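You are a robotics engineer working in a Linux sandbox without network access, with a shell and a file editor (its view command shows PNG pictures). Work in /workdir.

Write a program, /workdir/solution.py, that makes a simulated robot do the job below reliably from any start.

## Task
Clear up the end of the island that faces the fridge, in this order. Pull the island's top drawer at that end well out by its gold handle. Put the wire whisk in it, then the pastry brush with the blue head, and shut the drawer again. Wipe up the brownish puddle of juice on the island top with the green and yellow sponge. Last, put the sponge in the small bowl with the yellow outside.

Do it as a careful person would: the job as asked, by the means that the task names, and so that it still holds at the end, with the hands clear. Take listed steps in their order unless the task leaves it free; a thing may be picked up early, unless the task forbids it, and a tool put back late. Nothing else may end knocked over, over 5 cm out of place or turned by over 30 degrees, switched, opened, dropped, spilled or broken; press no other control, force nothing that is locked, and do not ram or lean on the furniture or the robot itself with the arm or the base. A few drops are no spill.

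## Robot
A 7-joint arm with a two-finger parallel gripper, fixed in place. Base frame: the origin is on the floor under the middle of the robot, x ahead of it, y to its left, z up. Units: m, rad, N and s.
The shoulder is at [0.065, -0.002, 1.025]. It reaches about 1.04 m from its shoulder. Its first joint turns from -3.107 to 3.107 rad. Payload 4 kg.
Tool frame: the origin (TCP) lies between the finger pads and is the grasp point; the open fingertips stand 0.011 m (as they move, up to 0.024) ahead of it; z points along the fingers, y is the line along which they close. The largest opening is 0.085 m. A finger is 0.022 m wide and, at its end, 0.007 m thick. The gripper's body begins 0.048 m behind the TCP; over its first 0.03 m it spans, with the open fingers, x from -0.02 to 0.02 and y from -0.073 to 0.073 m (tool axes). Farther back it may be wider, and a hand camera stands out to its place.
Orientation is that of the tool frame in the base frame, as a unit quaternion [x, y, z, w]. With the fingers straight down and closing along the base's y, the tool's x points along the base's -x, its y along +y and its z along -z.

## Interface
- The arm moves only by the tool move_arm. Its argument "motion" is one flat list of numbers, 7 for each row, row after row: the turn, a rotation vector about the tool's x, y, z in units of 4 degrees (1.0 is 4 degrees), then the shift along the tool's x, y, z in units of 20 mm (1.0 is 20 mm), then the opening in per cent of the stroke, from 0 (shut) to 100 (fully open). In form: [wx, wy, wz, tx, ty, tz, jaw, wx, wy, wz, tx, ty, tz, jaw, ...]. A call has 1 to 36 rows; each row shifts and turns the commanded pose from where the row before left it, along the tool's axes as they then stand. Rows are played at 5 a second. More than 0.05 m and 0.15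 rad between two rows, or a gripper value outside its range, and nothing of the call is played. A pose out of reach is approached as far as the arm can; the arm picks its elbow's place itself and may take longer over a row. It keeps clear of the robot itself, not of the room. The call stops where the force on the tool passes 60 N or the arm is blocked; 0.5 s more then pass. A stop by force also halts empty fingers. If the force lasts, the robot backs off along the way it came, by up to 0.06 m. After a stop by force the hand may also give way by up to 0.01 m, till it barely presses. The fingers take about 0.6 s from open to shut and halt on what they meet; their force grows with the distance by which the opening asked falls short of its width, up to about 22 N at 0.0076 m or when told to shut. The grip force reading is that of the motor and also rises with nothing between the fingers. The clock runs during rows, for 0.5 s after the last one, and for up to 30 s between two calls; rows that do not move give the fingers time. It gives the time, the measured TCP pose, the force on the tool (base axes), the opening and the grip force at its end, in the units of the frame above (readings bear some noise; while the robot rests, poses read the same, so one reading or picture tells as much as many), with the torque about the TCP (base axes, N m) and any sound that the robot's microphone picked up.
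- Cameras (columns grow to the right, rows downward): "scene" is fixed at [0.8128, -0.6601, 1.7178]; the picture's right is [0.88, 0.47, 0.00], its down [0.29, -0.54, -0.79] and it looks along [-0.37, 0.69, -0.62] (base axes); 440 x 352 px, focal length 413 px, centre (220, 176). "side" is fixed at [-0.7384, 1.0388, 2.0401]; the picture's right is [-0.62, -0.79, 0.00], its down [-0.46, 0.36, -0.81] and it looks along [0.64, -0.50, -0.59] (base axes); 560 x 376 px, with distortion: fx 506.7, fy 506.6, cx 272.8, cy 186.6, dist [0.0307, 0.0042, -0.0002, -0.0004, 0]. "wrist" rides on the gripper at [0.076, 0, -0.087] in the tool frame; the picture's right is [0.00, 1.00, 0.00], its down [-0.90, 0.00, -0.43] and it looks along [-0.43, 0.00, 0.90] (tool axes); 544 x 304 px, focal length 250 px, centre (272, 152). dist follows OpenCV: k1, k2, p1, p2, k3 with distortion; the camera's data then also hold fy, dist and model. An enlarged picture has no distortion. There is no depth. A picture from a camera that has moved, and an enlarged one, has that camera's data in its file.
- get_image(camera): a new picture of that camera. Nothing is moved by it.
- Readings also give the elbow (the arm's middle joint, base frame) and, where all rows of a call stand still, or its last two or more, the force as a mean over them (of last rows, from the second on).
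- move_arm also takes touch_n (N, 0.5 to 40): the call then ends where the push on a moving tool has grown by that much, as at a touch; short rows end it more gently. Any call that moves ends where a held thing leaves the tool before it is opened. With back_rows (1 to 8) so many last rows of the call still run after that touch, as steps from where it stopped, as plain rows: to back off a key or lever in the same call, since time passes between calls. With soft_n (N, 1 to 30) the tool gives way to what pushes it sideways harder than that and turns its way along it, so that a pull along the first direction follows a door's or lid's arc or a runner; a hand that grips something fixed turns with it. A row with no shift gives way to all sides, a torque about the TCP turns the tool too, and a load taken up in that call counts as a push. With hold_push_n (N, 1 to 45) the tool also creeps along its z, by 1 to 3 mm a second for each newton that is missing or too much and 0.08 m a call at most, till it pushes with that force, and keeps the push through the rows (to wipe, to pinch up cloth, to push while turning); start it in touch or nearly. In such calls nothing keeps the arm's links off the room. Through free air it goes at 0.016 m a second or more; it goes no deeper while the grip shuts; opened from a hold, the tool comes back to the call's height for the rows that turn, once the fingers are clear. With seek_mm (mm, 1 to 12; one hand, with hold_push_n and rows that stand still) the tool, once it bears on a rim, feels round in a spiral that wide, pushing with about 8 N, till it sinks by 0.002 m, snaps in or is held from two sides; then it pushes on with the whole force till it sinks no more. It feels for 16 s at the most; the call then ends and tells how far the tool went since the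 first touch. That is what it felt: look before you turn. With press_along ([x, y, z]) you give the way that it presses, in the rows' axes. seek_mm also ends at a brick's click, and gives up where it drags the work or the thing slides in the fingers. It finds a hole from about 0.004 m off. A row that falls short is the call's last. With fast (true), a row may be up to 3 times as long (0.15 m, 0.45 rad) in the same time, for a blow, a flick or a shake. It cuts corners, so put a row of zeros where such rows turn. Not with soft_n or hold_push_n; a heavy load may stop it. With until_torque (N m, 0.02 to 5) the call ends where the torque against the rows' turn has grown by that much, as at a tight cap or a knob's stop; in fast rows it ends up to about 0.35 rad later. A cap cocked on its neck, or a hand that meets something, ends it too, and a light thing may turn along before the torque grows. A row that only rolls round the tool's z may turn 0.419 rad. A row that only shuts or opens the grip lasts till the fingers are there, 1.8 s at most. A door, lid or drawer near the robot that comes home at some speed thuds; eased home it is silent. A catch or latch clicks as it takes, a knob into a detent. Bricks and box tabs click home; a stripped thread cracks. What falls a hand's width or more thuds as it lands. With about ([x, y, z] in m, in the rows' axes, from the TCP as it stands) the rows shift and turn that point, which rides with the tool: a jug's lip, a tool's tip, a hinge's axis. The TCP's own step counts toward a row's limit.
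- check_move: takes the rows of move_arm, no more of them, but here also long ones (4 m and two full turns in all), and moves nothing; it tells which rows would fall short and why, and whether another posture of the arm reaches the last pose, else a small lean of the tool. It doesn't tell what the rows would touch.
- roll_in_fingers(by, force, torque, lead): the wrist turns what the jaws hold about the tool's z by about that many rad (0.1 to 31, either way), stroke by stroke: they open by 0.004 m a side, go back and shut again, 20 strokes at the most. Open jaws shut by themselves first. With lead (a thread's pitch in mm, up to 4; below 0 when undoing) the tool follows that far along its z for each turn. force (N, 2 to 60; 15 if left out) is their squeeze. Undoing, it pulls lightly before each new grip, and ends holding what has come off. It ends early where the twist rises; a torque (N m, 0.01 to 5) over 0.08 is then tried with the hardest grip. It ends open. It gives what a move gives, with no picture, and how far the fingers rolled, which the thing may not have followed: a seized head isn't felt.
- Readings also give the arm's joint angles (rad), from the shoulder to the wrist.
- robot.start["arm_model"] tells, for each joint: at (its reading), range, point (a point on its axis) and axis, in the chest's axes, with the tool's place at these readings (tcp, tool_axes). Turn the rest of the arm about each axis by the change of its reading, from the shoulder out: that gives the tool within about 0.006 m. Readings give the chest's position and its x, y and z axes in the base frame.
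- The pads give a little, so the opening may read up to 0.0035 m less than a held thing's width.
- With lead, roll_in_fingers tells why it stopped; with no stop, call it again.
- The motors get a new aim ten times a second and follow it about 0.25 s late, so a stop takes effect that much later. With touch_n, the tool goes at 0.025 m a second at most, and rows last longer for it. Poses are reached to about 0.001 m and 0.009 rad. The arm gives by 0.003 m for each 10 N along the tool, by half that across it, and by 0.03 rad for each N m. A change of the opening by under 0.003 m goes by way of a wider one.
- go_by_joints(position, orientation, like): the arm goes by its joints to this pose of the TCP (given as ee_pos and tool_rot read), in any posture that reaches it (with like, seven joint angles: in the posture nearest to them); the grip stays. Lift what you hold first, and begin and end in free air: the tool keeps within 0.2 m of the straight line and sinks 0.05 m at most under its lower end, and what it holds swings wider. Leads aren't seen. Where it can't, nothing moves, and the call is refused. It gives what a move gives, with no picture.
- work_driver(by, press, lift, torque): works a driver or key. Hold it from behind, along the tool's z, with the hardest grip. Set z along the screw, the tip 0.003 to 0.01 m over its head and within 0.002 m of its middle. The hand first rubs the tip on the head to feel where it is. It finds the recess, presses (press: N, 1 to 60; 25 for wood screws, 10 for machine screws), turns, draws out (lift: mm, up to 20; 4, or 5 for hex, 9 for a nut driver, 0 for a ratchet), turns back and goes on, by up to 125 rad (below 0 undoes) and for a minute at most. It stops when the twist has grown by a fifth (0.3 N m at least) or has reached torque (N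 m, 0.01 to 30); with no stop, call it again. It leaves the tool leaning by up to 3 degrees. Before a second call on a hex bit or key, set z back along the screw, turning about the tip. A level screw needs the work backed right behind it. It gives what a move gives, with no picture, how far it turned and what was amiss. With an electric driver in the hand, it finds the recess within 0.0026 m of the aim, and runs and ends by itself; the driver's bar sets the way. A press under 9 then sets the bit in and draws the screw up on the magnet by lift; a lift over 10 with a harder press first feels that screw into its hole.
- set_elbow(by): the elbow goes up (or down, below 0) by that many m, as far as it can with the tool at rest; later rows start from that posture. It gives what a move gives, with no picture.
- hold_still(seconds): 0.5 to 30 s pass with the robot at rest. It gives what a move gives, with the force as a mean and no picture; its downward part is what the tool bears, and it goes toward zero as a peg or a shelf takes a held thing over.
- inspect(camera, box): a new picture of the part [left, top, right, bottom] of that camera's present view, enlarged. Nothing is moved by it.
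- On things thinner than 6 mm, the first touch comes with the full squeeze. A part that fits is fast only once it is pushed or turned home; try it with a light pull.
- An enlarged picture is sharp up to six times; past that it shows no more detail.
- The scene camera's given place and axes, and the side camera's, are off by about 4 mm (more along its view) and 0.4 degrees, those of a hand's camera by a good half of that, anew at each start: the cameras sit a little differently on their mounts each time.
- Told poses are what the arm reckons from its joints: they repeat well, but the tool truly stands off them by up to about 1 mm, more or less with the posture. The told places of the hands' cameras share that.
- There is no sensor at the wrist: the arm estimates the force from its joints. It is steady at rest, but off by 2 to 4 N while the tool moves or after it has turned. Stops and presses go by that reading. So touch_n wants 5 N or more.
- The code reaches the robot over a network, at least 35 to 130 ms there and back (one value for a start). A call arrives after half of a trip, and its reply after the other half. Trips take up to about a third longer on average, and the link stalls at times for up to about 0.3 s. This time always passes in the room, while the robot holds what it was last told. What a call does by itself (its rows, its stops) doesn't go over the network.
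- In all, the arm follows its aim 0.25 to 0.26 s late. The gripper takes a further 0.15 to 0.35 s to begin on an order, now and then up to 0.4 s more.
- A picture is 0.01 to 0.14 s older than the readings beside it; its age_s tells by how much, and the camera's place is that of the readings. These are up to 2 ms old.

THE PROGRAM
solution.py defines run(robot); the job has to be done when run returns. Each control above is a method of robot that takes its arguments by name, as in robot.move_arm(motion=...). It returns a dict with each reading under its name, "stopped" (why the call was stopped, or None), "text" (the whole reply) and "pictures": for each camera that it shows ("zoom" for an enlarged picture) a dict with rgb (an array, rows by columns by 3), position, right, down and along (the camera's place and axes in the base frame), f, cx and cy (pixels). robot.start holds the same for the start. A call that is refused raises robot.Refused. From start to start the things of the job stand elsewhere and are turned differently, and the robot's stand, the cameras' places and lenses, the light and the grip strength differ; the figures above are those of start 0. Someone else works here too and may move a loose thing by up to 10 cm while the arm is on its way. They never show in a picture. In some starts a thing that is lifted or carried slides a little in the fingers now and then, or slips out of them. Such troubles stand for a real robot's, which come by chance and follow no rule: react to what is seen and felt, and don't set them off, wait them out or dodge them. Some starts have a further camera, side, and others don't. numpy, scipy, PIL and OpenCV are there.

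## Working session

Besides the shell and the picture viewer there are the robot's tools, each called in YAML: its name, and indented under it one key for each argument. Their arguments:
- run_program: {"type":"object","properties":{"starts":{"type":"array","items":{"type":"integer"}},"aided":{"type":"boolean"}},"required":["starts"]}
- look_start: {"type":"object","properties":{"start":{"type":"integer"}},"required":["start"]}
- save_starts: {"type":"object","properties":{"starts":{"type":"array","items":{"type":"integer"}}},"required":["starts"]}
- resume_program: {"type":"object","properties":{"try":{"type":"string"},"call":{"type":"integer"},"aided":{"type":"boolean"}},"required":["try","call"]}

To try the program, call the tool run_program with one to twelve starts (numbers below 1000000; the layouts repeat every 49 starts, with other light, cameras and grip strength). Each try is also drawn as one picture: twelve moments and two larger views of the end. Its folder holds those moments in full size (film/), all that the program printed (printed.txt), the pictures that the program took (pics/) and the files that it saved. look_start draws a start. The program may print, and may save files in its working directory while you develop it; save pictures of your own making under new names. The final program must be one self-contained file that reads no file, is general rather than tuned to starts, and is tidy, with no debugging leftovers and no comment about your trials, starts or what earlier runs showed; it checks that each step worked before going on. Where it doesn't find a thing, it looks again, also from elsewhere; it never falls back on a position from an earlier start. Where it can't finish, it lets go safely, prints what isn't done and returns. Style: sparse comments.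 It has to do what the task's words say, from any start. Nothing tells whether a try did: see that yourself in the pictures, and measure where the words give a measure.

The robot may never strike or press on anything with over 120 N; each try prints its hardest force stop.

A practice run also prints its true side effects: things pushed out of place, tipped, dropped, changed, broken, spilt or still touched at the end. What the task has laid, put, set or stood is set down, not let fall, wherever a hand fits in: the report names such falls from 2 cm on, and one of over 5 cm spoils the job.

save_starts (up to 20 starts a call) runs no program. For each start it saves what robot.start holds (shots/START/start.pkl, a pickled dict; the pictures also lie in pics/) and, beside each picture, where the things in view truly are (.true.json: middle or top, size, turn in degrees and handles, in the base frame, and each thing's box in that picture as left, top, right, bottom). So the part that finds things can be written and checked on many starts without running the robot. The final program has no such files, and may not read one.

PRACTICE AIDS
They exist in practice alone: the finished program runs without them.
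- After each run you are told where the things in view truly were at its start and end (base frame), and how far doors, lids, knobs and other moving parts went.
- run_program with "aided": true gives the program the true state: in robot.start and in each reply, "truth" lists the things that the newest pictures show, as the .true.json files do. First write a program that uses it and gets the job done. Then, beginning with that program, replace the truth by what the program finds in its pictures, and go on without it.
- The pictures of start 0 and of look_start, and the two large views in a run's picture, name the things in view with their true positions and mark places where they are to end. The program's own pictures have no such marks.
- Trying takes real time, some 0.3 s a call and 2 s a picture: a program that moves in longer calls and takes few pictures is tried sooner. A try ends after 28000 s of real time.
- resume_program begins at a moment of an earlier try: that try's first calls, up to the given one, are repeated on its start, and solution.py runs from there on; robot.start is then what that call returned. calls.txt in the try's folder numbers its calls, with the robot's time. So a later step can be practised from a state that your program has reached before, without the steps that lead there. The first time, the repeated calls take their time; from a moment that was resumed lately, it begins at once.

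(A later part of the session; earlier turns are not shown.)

run_program:
  starts: [1477,1478,1479,1480,1481,1482,1483,1484,1485,1486]

```text
start 1477: the program ran to its end; ended at 302 s after 136 calls; force stops 0; side effects: none; picture: runs/102_start1477/film.png
truly, at the start (base frame, m): left top drawer middle [0.518, 0.604, 0.766], slid to 0.0 (shut 0.0, open 0.46); whisk middle [0.17, 0.82, 0.937], turned 90.0 degrees; pastry brush middle [0.172, 0.464, 0.916], turned -27.0 degrees; sponge middle [0.276, 0.6, 0.926]; cereal bowl middle [0.312, 0.86, 0.944], turned 97.0 degrees
truly, at the end (base frame, m): left top drawer middle [0.518, 0.604, 0.766], slid to 0.0 (shut 0.0, open 0.46); whisk middle [0.331, 0.527, 0.769], turned 180.0 degrees; pastry brush middle [0.515, 0.505, 0.748], turned 0.0 degrees; sponge middle [0.315, 0.867, 0.952]; cereal bowl middle [0.312, 0.86, 0.944], turned 97.0 degrees; apple middle [0.237, 1.091, 0.955], turned 0.0 degrees; serving bowl middle [0.27, 1.1, 0.96], turned 0.0 degrees; orange middle [0.303, 1.121, 0.956], turned 39.0 degrees
truly, parts that move: left top drawer slides from 0 (shut) to 460 (open) mm: 0 at the start, 0 to 182.5 on the way, 0 at the end; kitchen scale tare button slides from 0 (shut) to 2 (open) mm: -0 at the start, -0 to -0 on the way, -0 at the end; left pantry door turns from 0 (shut) to 95 (open) degrees: 0 at the start, 0 to 0 on the way, 0 at the end; right pantry door turns from 0 (shut) to 105 (open) degrees: 0 at the start, 0 to 0 on the way, 0 at the end
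All done.

start 1478: the program ran to its end; ended at 341 s after 145 calls; force stops 0; side effects: none; picture: runs/102_start1478/film.png
truly, at the start (base frame, m): left top drawer middle [0.568, 0.554, 0.766], slid to 0.0 (shut 0.0, open 0.46); whisk middle [0.22, 0.77, 0.937], turned 90.0 degrees; pastry brush middle [0.323, 0.444, 0.916], turned 2.0 degrees; sponge middle [0.216, 0.553, 0.926]; cereal bowl middle [0.448, 0.812, 0.944], turned -86.0 degrees
truly, at the end (base frame, m): left top drawer middle [0.568, 0.554, 0.766], slid to 0.0002 (shut 0.0, open 0.46); whisk middle [0.382, 0.666, 0.769], turned 180.0 degrees; pastry brush middle [0.465, 0.457, 0.748], turned 0.0 degrees; sponge middle [0.45, 0.814, 0.951]; cereal bowl middle [0.448, 0.812, 0.944], turned -86.0 degrees; lemon middle [0.65, 0.92, 0.938], turned 0.0 degrees; apple middle [0.287, 1.041, 0.955], turned 0.0 degrees; serving bowl middle [0.32, 1.05, 0.96], turned 0.0 degrees; orange middle [0.353, 1.071, 0.956], turned 39.0 degrees; water jug middle [0.57, 1.05, 1.015], turned -60.0 degrees; kitchen scale middle [0.77, 0.77, 0.919], turned 0.0 degrees
truly, parts that move: left top drawer slides from 0 (shut) to 460 (open) mm: 0 at the start, 0 to 399.8 on the way, 0.2 at the end; kitchen scale tare button slides from 0 (shut) to 2 (open) mm: -0 at the start, -0 to -0 on the way, -0 at the end; right pantry door turns from 0 (shut) to 105 (open) degrees: 0 at the start, 0 to 0 on the way, 0 at the end; left pantry door turns from 0 (shut) to 95 (open) degrees: 0 at the start, 0 to 0 on the way, 0 at the end
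All done.

start 1479: the program ran to its end; ended at 315 s after 139 calls; force stops 0; side effects: none; picture: runs/102_start1479/film.png
truly, at the start (base frame, m): left top drawer middle [0.618, 0.504, 0.766], slid to 0.0 (shut 0.0, open 0.46); whisk middle [0.27, 0.72, 0.937], turned 90.0 degrees; pastry brush middle [0.319, 0.368, 0.916], turned -20.0 degrees; sponge middle [0.307, 0.492, 0.926]; cereal bowl middle [0.502, 0.732, 0.944], turned 149.0 degrees
truly, at the end (base frame, m): left top drawer middle [0.618, 0.504, 0.766], slid to 0.0 (shut 0.0, open 0.46); whisk middle [0.471, 0.617, 0.769], turned 179.0 degrees; pastry brush middle [0.45, 0.405, 0.748], turned 0.0 degrees; sponge middle [0.502, 0.735, 0.951]; cereal bowl middle [0.502, 0.732, 0.944], turned 149.0 degrees; lemon middle [0.7, 0.87, 0.938], turned 0.0 degrees; apple middle [0.337, 0.991, 0.955], turned 0.0 degrees; serving bowl middle [0.37, 1.0, 0.96], turned 0.0 degrees; orange middle [0.403, 1.021, 0.956], turned 39.0 degrees; water jug middle [0.62, 1.0, 1.015], turned -60.0 degrees; kitchen scale middle [0.82, 0.72, 0.919], turned 0.0 degrees
truly, parts that move: left top drawer slides from 0 (shut) to 460 (open) mm: 0 at the start, 0 to 397.6 on the way, 0 at the end; kitchen scale tare button slides from 0 (shut) to 2 (open) mm: -0 at the start, -0 to -0 on the way, -0 at the end; left pantry door turns from 0 (shut) to 95 (open) degrees: 0 at the start, 0 to 0 on the way, 0 at the end; right pantry door turns from 0 (shut) to 105 (open) degrees: 0 at the start, 0 to 0 on the way, 0 at the end
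All done.

start 1480: the program ran to its end; ended at 359 s after 144 calls; force stops 0; side effects: none; picture: runs/102_start1480/film.png
truly, at the start (base frame, m): left top drawer middle [0.368, 0.554, 0.766], slid to 0.0 (shut 0.0, open 0.46); whisk middle [0.003, 0.696, 0.937], turned 74.0 degrees; pastry brush middle [0.149, 0.457, 0.916], turned -178.0 degrees; sponge middle [0.025, 0.386, 0.926]; cereal bowl middle [0.18, 0.785, 0.944], turned -107.0 degrees
truly, at the end (base frame, m): left top drawer middle [0.368, 0.554, 0.766], slid to 0.0 (shut 0.0, open 0.46); whisk middle [0.41, 0.537, 0.769], turned 76.0 degrees; pastry brush middle [0.339, 0.491, 0.748], turned 102.0 degrees; sponge middle [0.181, 0.786, 0.95]; cereal bowl middle [0.18, 0.785, 0.944], turned -107.0 degrees; apple middle [0.087, 1.041, 0.955], turned 0.0 degrees; serving bowl middle [0.12, 1.05, 0.96], turned 0.0 degrees; lemon middle [0.45, 0.92, 0.938], turned 0.0 degrees; orange middle [0.153, 1.071, 0.956], turned 39.0 degrees; water jug middle [0.37, 1.05, 1.015], turned -60.0 degrees
truly, parts that move: left top drawer slides from 0 (shut) to 460 (open) mm: 0 at the start, 0 to 132.5 on the way, 0 at the end; kitchen scale tare button slides from 0 (shut) to 2 (open) mm: -0 at the start, -0 to -0 on the way, -0 at the end; right pantry door turns from 0 (shut) to 105 (open) degrees: 0 at the start, 0 to 0 on the way, 0 at the end; left pantry door turns from 0 (shut) to 95 (open) degrees: 0 at the start, 0 to 0 on the way, 0 at the end
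All done.

start 1481: the program ran to its end; ended at 343 s after 142 calls; force stops 0; side effects: none; picture: runs/102_start1481/film.png
truly, at the start (base frame, m): left top drawer middle [0.793, -0.151, 0.766], slid to 0.0 (shut 0.0, open 0.46); whisk middle [0.622, 0.21, 0.937], turned 41.0 degrees; pastry brush middle [0.595, -0.059, 0.916], turned 141.0 degrees; sponge middle [0.535, -0.148, 0.926]; cereal bowl middle [0.832, 0.142, 0.944], turned -68.0 degrees
truly, at the end (base frame, m): left top drawer middle [0.793, -0.151, 0.766], slid to 0.0 (shut 0.0, open 0.46); whisk middle [0.755, 0.046, 0.769], turned -46.0 degrees; pastry brush middle [0.599, -0.095, 0.748], turned 134.0 degrees; sponge middle [0.833, 0.142, 0.95]; cereal bowl middle [0.832, 0.142, 0.944], turned -68.0 degrees; apple middle [0.939, 0.392, 0.955], turned -45.0 degrees; serving bowl middle [0.969, 0.375, 0.96], turned -45.0 degrees; orange middle [1.007, 0.367, 0.956], turned -6.0 degrees; lemon middle [1.11, 0.05, 0.938], turned -45.0 degrees; water jug middle [1.145, 0.198, 1.015], turned -105.0 degrees
truly, parts that move: left top drawer slides from 0 (shut) to 460 (open) mm: 0 at the start, 0 to 395.3 on the way, 0 at the end; left pantry door turns from 0 (shut) to 95 (open) degrees: 0 at the start, 0 to 0 on the way, 0 at the end; right pantry door turns from 0 (shut) to 105 (open) degrees: 0 at the start, 0 to 0 on the way, 0 at the end
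All done.

start 1482: the program ran to its end; ended at 311 s after 137 calls; force stops 0; side effects: none; picture: runs/102_start1482/film.png
truly, at the start (base frame, m): left top drawer middle [0.618, 0.504, 0.766], slid to 0.0 (shut 0.0, open 0.46); whisk middle [0.27, 0.72, 0.937], turned 90.0 degrees; pastry brush middle [0.408, 0.36, 0.916], turned 23.0 degrees; sponge middle [0.264, 0.511, 0.926]; cereal bowl middle [0.516, 0.764, 0.944], turned 96.0 degrees
truly, at the end (base frame, m): left top drawer middle [0.618, 0.504, 0.766], slid to 0.0002 (shut 0.0, open 0.46); whisk middle [0.5, 0.615, 0.769], turned 179.0 degrees; pastry brush middle [0.482, 0.406, 0.748], turned 0.0 degrees; sponge middle [0.523, 0.774, 0.954]; cereal bowl middle [0.516, 0.764, 0.944], turned 96.0 degrees; lemon middle [0.7, 0.87, 0.938], turned 0.0 degrees; apple middle [0.337, 0.991, 0.955], turned 0.0 degrees; serving bowl middle [0.37, 1.0, 0.96], turned 0.0 degrees; orange middle [0.403, 1.021, 0.956], turned 39.0 degrees; water jug middle [0.62, 1.0, 1.015], turned -60.0 degrees; kitchen scale middle [0.82, 0.72, 0.919], turned 0.0 degrees
truly, parts that move: left top drawer slides from 0 (shut) to 460 (open) mm: 0 at the start, 0 to 395.9 on the way, 0.2 at the end; kitchen scale tare button slides from 0 (shut) to 2 (open) mm: -0 at the start, -0 to -0 on the way, -0 at the end; left pantry door turns from 0 (shut) to 95 (open) degrees: 0 at the start, 0 to 0 on the way, 0 at the end; right pantry door turns from 0 (shut) to 105 (open) degrees: 0 at the start, 0 to 0 on the way, 0 at the end; dial turns from 0 (shut) to 355 (open) degrees: 0 at the start, 0 to 0 on the way, 0 at the end
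All done.

start 1483: the program ran to its end; ended at 180 s after 82 calls; force stops 0; side effects: none; picture: runs/102_start1483/film.png
truly, at the start (base frame, m): left top drawer middle [0.652, 0.132, 0.766], slid to 0.0 (shut 0.0, open 0.46); whisk middle [0.558, 0.531, 0.937], turned 45.0 degrees; pastry brush middle [0.429, 0.281, 0.916], turned -150.0 degrees; sponge middle [0.479, 0.137, 0.926]; cereal bowl middle [0.766, 0.344, 0.944], turned 132.0 degrees
truly, at the end (base frame, m): left top drawer middle [0.652, 0.132, 0.766], slid to 0.0 (shut 0.0, open 0.46); whisk middle [0.558, 0.531, 0.937], turned 45.0 degrees; pastry brush middle [0.469, 0.332, 0.916], turned -152.0 degrees; sponge middle [0.765, 0.345, 0.95]; cereal bowl middle [0.766, 0.344, 0.944], turned 132.0 degrees; lemon middle [0.969, 0.333, 0.938], turned -45.0 degrees; kitchen scale middle [0.947, 0.142, 0.919], turned -45.0 degrees; water jug middle [1.004, 0.481, 1.015], turned -105.0 degrees; kitchen scale tare button middle [0.926, 0.042, 0.929], slid to -0.0 (shut 0.0, open 0.002); serving bowl middle [0.827, 0.658, 0.96], turned -45.0 degrees; apple middle [0.797, 0.675, 0.955], turned -45.0 degrees; orange middle [0.865, 0.65, 0.956], turned -6.0 degrees
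truly, parts that move: left top drawer slides from 0 (shut) to 460 (open) mm: 0 at the start, 0 to 97 on the way, 0 at the end; kitchen scale tare button slides from 0 (shut) to 2 (open) mm: -0 at the start, -0 to -0 on the way, -0 at the end; right pantry door turns from 0 (shut) to 105 (open) degrees: 0 at the start, 0 to 0 on the way, 0 at the end; left pantry door turns from 0 (shut) to 95 (open) degrees: 0 at the start, 0 to 0 on the way, 0 at the end; dial turns from 0 (shut) to 355 (open) degrees: 0 at the start, 0 to 0 on the way, 0 at the end
Not done: pulling the drawer well out and putting the whisk and the brush in (it meets the robot's pedestal after 0.10 m, too little for the hand)

start 1484: the program ran to its end; ended at 301 s after 124 calls; force stops 0; side effects: none; picture: runs/102_start1484/film.png
truly, at the start (base frame, m): left top drawer middle [0.793, -0.08, 0.766], slid to 0.0 (shut 0.0, open 0.46); whisk middle [0.7, 0.318, 0.937], turned 45.0 degrees; pastry brush middle [0.643, -0.05, 0.916], turned 138.0 degrees; sponge middle [0.595, 0.122, 0.926]; cereal bowl middle [0.847, 0.204, 0.944], turned 76.0 degrees
truly, at the end (base frame, m): left top drawer middle [0.793, -0.08, 0.766], slid to 0.0 (shut 0.0, open 0.46); whisk middle [0.77, 0.108, 0.769], turned 134.0 degrees; pastry brush middle [0.598, -0.024, 0.748], turned 136.0 degrees; sponge middle [0.851, 0.206, 0.951]; cereal bowl middle [0.847, 0.204, 0.944], turned 76.0 degrees; apple middle [0.939, 0.463, 0.955], turned -45.0 degrees; serving bowl middle [0.969, 0.446, 0.96], turned -45.0 degrees; orange middle [1.007, 0.438, 0.956], turned -6.0 degrees; lemon middle [1.11, 0.121, 0.938], turned -45.0 degrees; water jug middle [1.145, 0.269, 1.015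], turned -105.0 degrees
truly, parts that move: left top drawer slides from 0 (shut) to 460 (open) mm: 0 at the start, 0 to 399.8 on the way, 0 at the end; kitchen scale tare button slides from 0 (shut) to 2 (open) mm: -0 at the start, -0 to -0 on the way, -0 at the end; left pantry door turns from 0 (shut) to 95 (open) degrees: 0 at the start, 0 to 0 on the way, 0 at the end; right pantry door turns from 0 (shut) to 105 (open) degrees: 0 at the start, 0 to 0 on the way, 0 at the end
All done.

start 1485: the program ran to its end; ended at 306 s after 138 calls; force stops 0; side effects: none; picture: runs/102_start1485/film.png
truly, at the start (base frame, m): left top drawer middle [0.418, 0.604, 0.766], slid to 0.0 (shut 0.0, open 0.46); whisk middle [0.07, 0.82, 0.937], turned 90.0 degrees; pastry brush middle [0.309, 0.501, 0.916], turned -27.0 degrees; sponge middle [0.033, 0.529, 0.926]; cereal bowl middle [0.276, 0.841, 0.944], turned -89.0 degrees
truly, at the end (base frame, m): left top drawer middle [0.418, 0.604, 0.766], slid to 0.0 (shut 0.0, open 0.46); whisk middle [0.268, 0.533, 0.769], turned 180.0 degrees; pastry brush middle [0.424, 0.503, 0.748], turned 0.0 degrees; sponge middle [0.278, 0.852, 0.953]; cereal bowl middle [0.276, 0.841, 0.944], turned -89.0 degrees; lemon middle [0.5, 0.97, 0.938], turned 0.0 degrees; apple middle [0.137, 1.091, 0.955], turned 0.0 degrees; serving bowl middle [0.17, 1.1, 0.96], turned 0.0 degrees; kitchen scale middle [0.62, 0.82, 0.919], turned 0.0 degrees
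truly, parts that move: left top drawer slides from 0 (shut) to 460 (open) mm: 0 at the start, 0 to 182.5 on the way, 0 at the end; kitchen scale tare button slides from 0 (shut) to 2 (open) mm: -0 at the start, -0 to -0 on the way, -0 at the end; right pantry door turns from 0 (shut) to 105 (open) degrees: 0 at the start, 0 to 0 on the way, 0 at the end; left pantry door turns from 0 (shut) to 95 (open) degrees: 0 at the start, 0 to 0 on the way, 0 at the end
All done.

start 1486: the program ran to its end; ended at 324 s after 136 calls; force stops 0; side effects: none; picture: runs/102_start1486/film.png
truly, at the start (base frame, m): left top drawer middle [0.568, 0.554, 0.766], slid to 0.0 (shut 0.0, open 0.46); whisk middle [0.18, 0.767, 0.937], turned -90.0 degrees; pastry brush middle [0.235, 0.473, 0.916], turned -178.0 degrees; sponge middle [0.486, 0.48, 0.926]; cereal bowl middle [0.356, 0.783, 0.944], turned -10.0 degrees
truly, at the end (base frame, m): left top drawer middle [0.568, 0.554, 0.766], slid to 0.0 (shut 0.0, open 0.46); whisk middle [0.401, 0.668, 0.769], turned -1.0 degrees; pastry brush middle [0.503, 0.457, 0.748], turned 0.0 degrees; sponge middle [0.357, 0.787, 0.951]; cereal bowl middle [0.356, 0.783, 0.944], turned -10.0 degrees; apple middle [0.287, 1.041, 0.955], turned 0.0 degrees; serving bowl middle [0.32, 1.05, 0.96], turned 0.0 degrees; orange middle [0.353, 1.071, 0.956], turned 39.0 degrees
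truly, parts that move: left top drawer slides from 0 (shut) to 460 (open) mm: 0 at the start, 0 to 398.4 on the way, 0 at the end; kitchen scale tare button slides from 0 (shut) to 2 (open) mm: -0 at the start, -0 to -0 on the way, -0 at the end; right pantry door turns from 0 (shut) to 105 (open) degrees: 0 at the start, 0 to 0 on the way, 0 at the end; left pantry door turns from 0 (shut) to 95 (open) degrees: 0 at the start, 0 to 0 on the way, 0 at the end
All done.
```

```bash
cd /workdir/dev; cat pud.py; python3 pud.py 101 102 && cp v.png pud_c.png; python3 pud.py 098 099 && cp v.png pud_d.png; python3 pud.py 100 && cp v.png pud_e.png; python3 -c "
from PIL import Image
for n in 'cde': print(Image.open(f'pud_{n}.png').size)"
```

```text
from data import *
import sys
ims=[]
for d in sorted(sum((glob.glob(f'/workdir/runs/{p}_start*') for p in sys.argv[1:]),[]),key=lambda d:int(d.split('start')[1])):
    n=int(d.split('start')[1]); s,T=load(n%49); dr=T['left top drawer']; h=np.array(dr['handles'][0]); v=-unit(dr['axis']); u=np.cross(v,UP)
    isl=Island(at_height(h-u*.427+v*.009,.91),u); view=View(loadpic(d+'/pics/000_scene.png'))
    H,W=view.rgb.shape[:2]; k=min(640/W,400/H); w,hh=round(W*k),round(H*k)
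    fr=[cv2.resize(cv2.imread(f)[(400-hh)//2:(400-hh)//2+hh,(640-w)//2:(640-w)//2+w,::-1],(W,H),interpolation=cv2.INTER_AREA) for f in sorted(glob.glob(d+'/film/*.png'))]
    g=Grid(isl.point(.27,.25),.17,.0022,u,-v)
    a=view.sample(g.points,np.median(fr[:7],0))[0]; b=view.sample(g.points,fr[-1])[0]
    im=np.ascontiguousarray(np.hstack([a,b]).astype(np.uint8)); cv2.putText(im,str(n),(2,12),0,.45,(255,0,0),1); ims.append(im)
sheet(ims,4)
(1248, 628)
(1248, 942)
(1248, 471)
```

View /workdir/dev/pud_c.png

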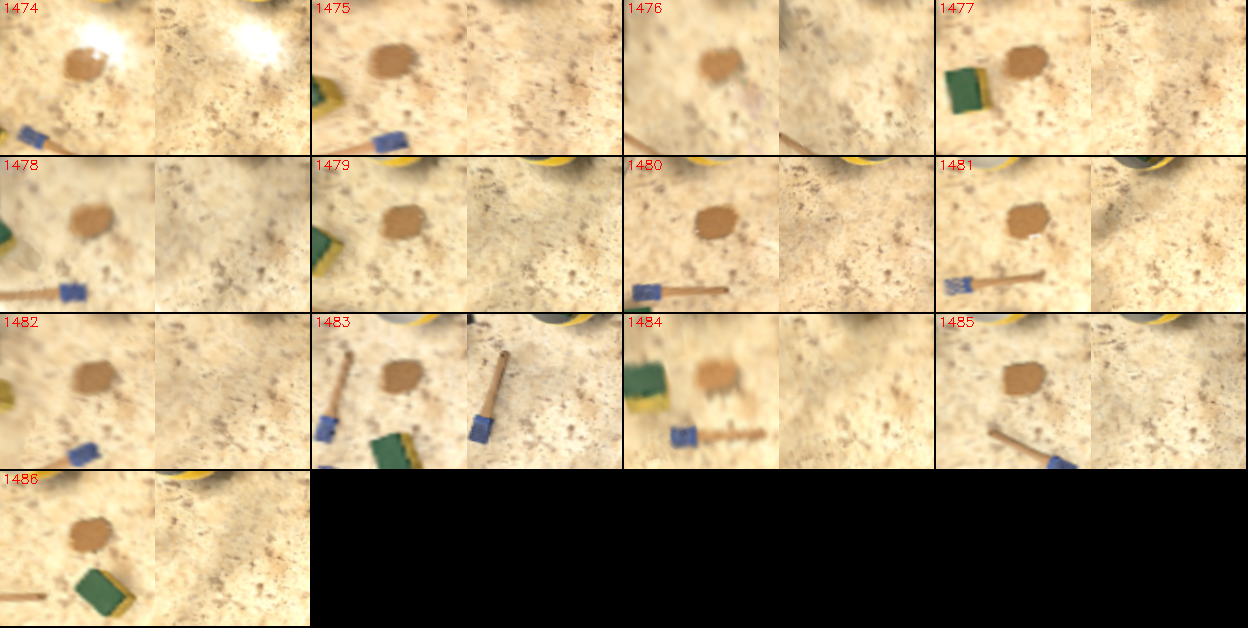

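View /workdir/dev/pud_d.png

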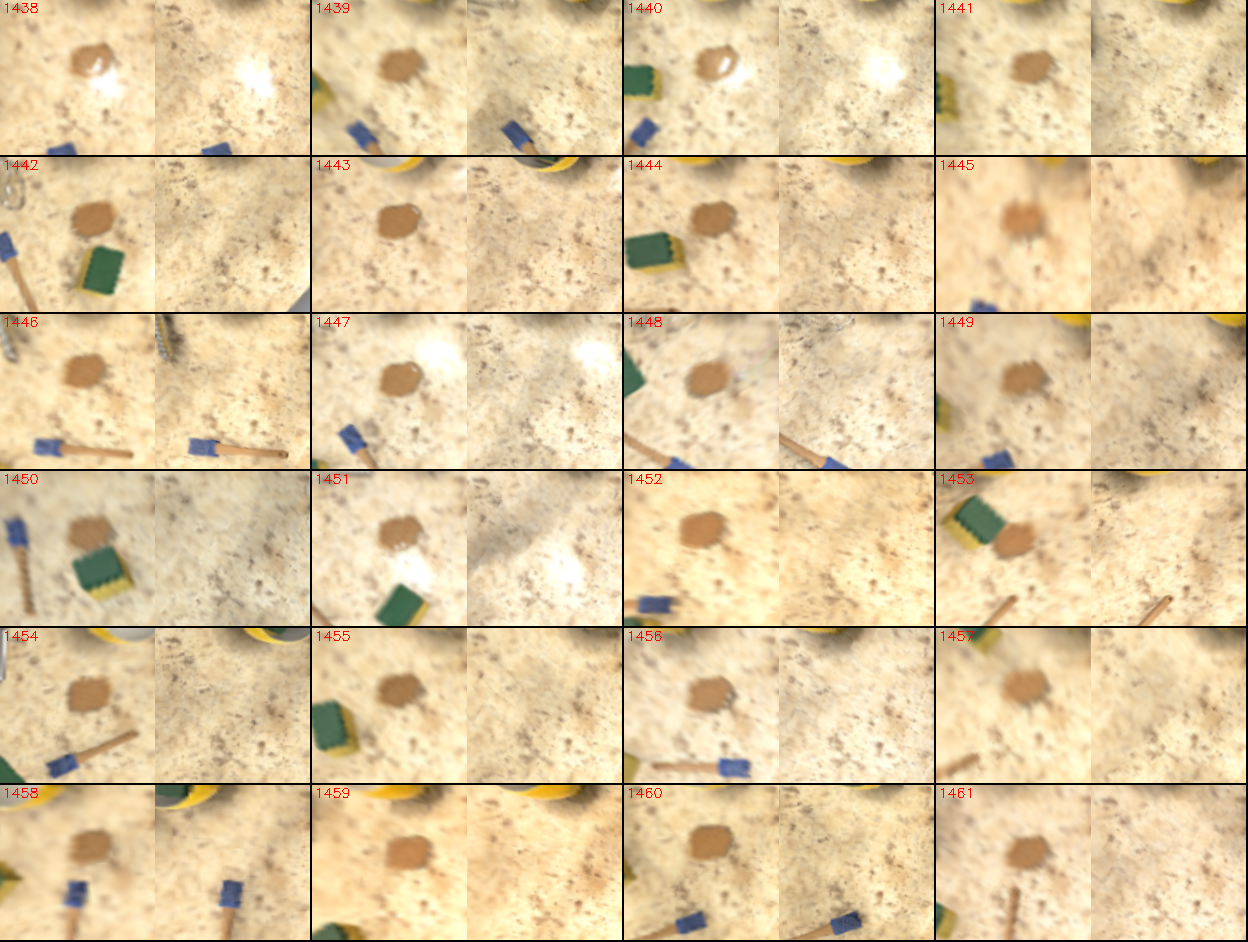

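View /workdir/dev/pud_e.png

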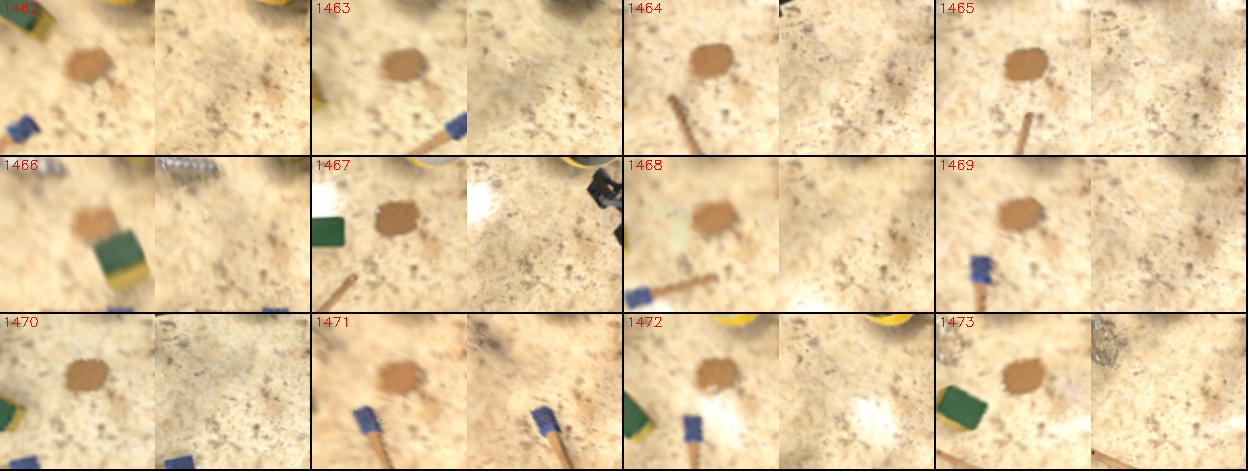

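```bash
cd /workdir; md5sum solution.py dev/final_v13.py; python3 -m py_compile solution.py && echo compiles; python3 -m pyflakes solution.py 2>&1 | head; echo '--- imports'; grep -nE '^(import|from) ' solution.py; echo '--- file/debug use'; grep -nE '\bopen\(|imwrite|imread|\.save\(|np\.load|pickle|truth|DEBUG|dbg|sleep' solution.py; echo '--- prints'; grep -n 'print(' solution.py; echo '--- comments'; grep -n '#' solution.py | head -40; echo '--- words'; grep -niE 'trial|layout|earlier run|start [0-9]' solution.py; echo '--- printed'; for d in runs/098_* runs/099_* runs/10[0-2]_*; do echo "$(basename $d): $(tr '\n' '|' < $d/printed.txt | cut -c1-110)"; done | grep -v ': All done.|$'; ls -d runs/098_* runs/099_* runs/10[0-2]_* | wc -l; rm -rf __pycache__
```

```text
9ee66ae432775879f06affe0604d0316  solution.py
9ee66ae432775879f06affe0604d0316  dev/final_v13.py
compiles
python3.13: No module named pyflakes
--- imports
2:import contextlib
3:import copy
4:import itertools
5:from dataclasses import dataclass
6:from typing import Callable
8:import cv2
9:import numpy as np
10:from scipy import ndimage, optimize, spatial
11:from scipy.spatial.transform import Rotation
--- file/debug use
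--- prints
1379:                print(f"Trying again: {trouble}.")
1448:            print(f"The {thing.name} already lies in the drawer.")
1672:    print("Not done: " + "; ".join(undone) if undone else "All done.")
--- comments
32:# ---------------------------------------------------------------- geometry
115:# ---------------------------------------------------------------- the robot's own shape
197:# ---------------------------------------------------------------- motion
343:# ---------------------------------------------------------------- pictures
472:# ---------------------------------------------------------------- the island
597:# ---------------------------------------------------------------- finding the things
851:# ---------------------------------------------------------------- the things' shapes
858:    shade: Callable     # marks the gripped part in a picture
859:    span: tuple         # that part's ends,
860:    width: float        # its width
861:    height: float       # and the height of its outline
862:    grips: tuple        # places to grip along it, the best first
864:    squeezed: float     # opening that holds it
865:    sole: float         # height of the fingertips over its underside
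866:    pitch: float        # best lean of the tool along it
1066:# ---------------------------------------------------------------- the job
1076:    # ------------------------------------------------------------ looking
1171:        # Two touches, since a thing may be pushed under the hand after the look.
1209:    # ------------------------------------------------------------ the drawer
1296:    # ------------------------------------------------------------ picking and carrying
1382:    # ------------------------------------------------------------ the utensils
1478:    # ------------------------------------------------------------ the sponge
1640:            # Leaning fingers that rise straight up can take the sponge along.
--- words
--- printed
098_start1438: Not done: pulling the drawer well out and putting the whisk and the brush in (it meets the robot's pedestal af
098_start1439: Not done: pulling the drawer well out and putting the whisk and the brush in (it meets the robot's pedestal af
098_start1440: Trying again: the arm finds no way there.|All done.|
098_start1441: Not done: pulling the drawer well out and putting the whisk and the brush in (it meets the robot's pedestal af
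098_start1446: Not done: pulling the drawer well out and putting the whisk and the brush in (it meets the robot's pedestal af
098_start1448: Not done: pulling the drawer well out and putting the whisk and the brush in (it meets the robot's pedestal af
099_start1453: Not done: pulling the drawer well out and putting the whisk and the brush in (it meets the robot's pedestal af
099_start1456: Trying again: the whisk slipped out.|All done.|
099_start1457: Trying again: the whisk slipped out.|The whisk already lies in the drawer.|All done.|
099_start1458: Not done: pulling the drawer well out and putting the whisk and the brush in (it meets the robot's pedestal af
099_start1459: Trying again: the brush slipped out.|The brush already lies in the drawer.|All done.|
099_start1460: Not done: pulling the drawer well out and putting the whisk and the brush in (it meets the robot's pedestal af
100_start1463: Trying again: the arm finds no way there.|All done.|
100_start1465: Trying again: the brush slipped out.|All done.|
100_start1466: Not done: pulling the drawer well out and putting the whisk and the brush in (it meets the robot's pedestal af
100_start1470: Not done: pulling the drawer well out and putting the whisk and the brush in (it meets the robot's pedestal af
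100_start1471: Not done: pulling the drawer well out and putting the whisk and the brush in (it meets the robot's pedestal af
100_start1473: Not done: pulling the drawer well out and putting the whisk and the brush in (it meets the robot's pedestal af
101_start1476: Not done: pulling the drawer well out and putting the whisk and the brush in (it meets the robot's pedestal af
102_start1483: Not done: pulling the drawer well out and putting the whisk and the brush in (it meets the robot's pedestal af
49
```

View /workdir/runs/102_start1486/film.png

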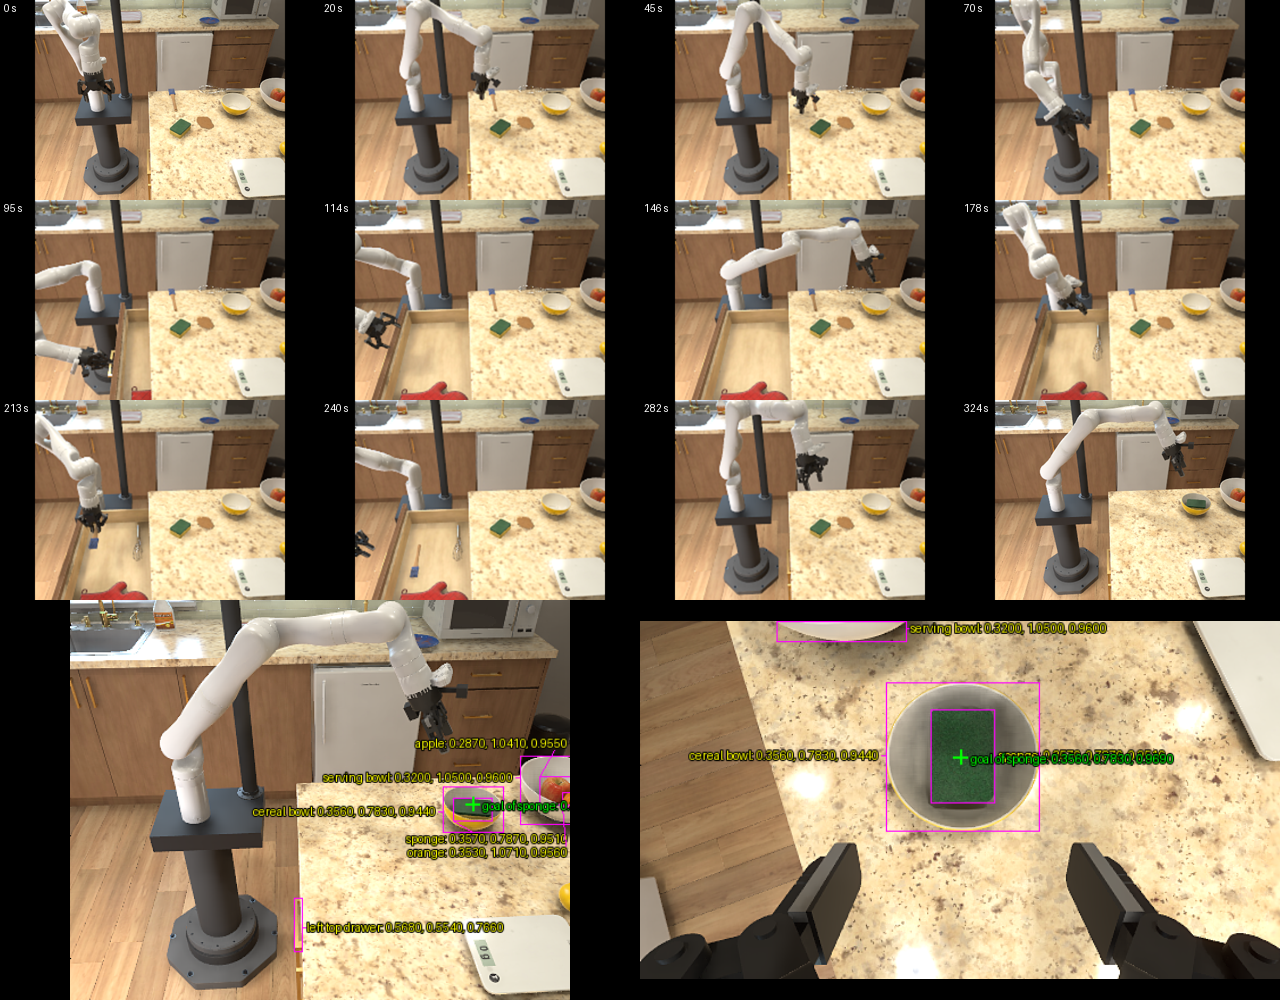

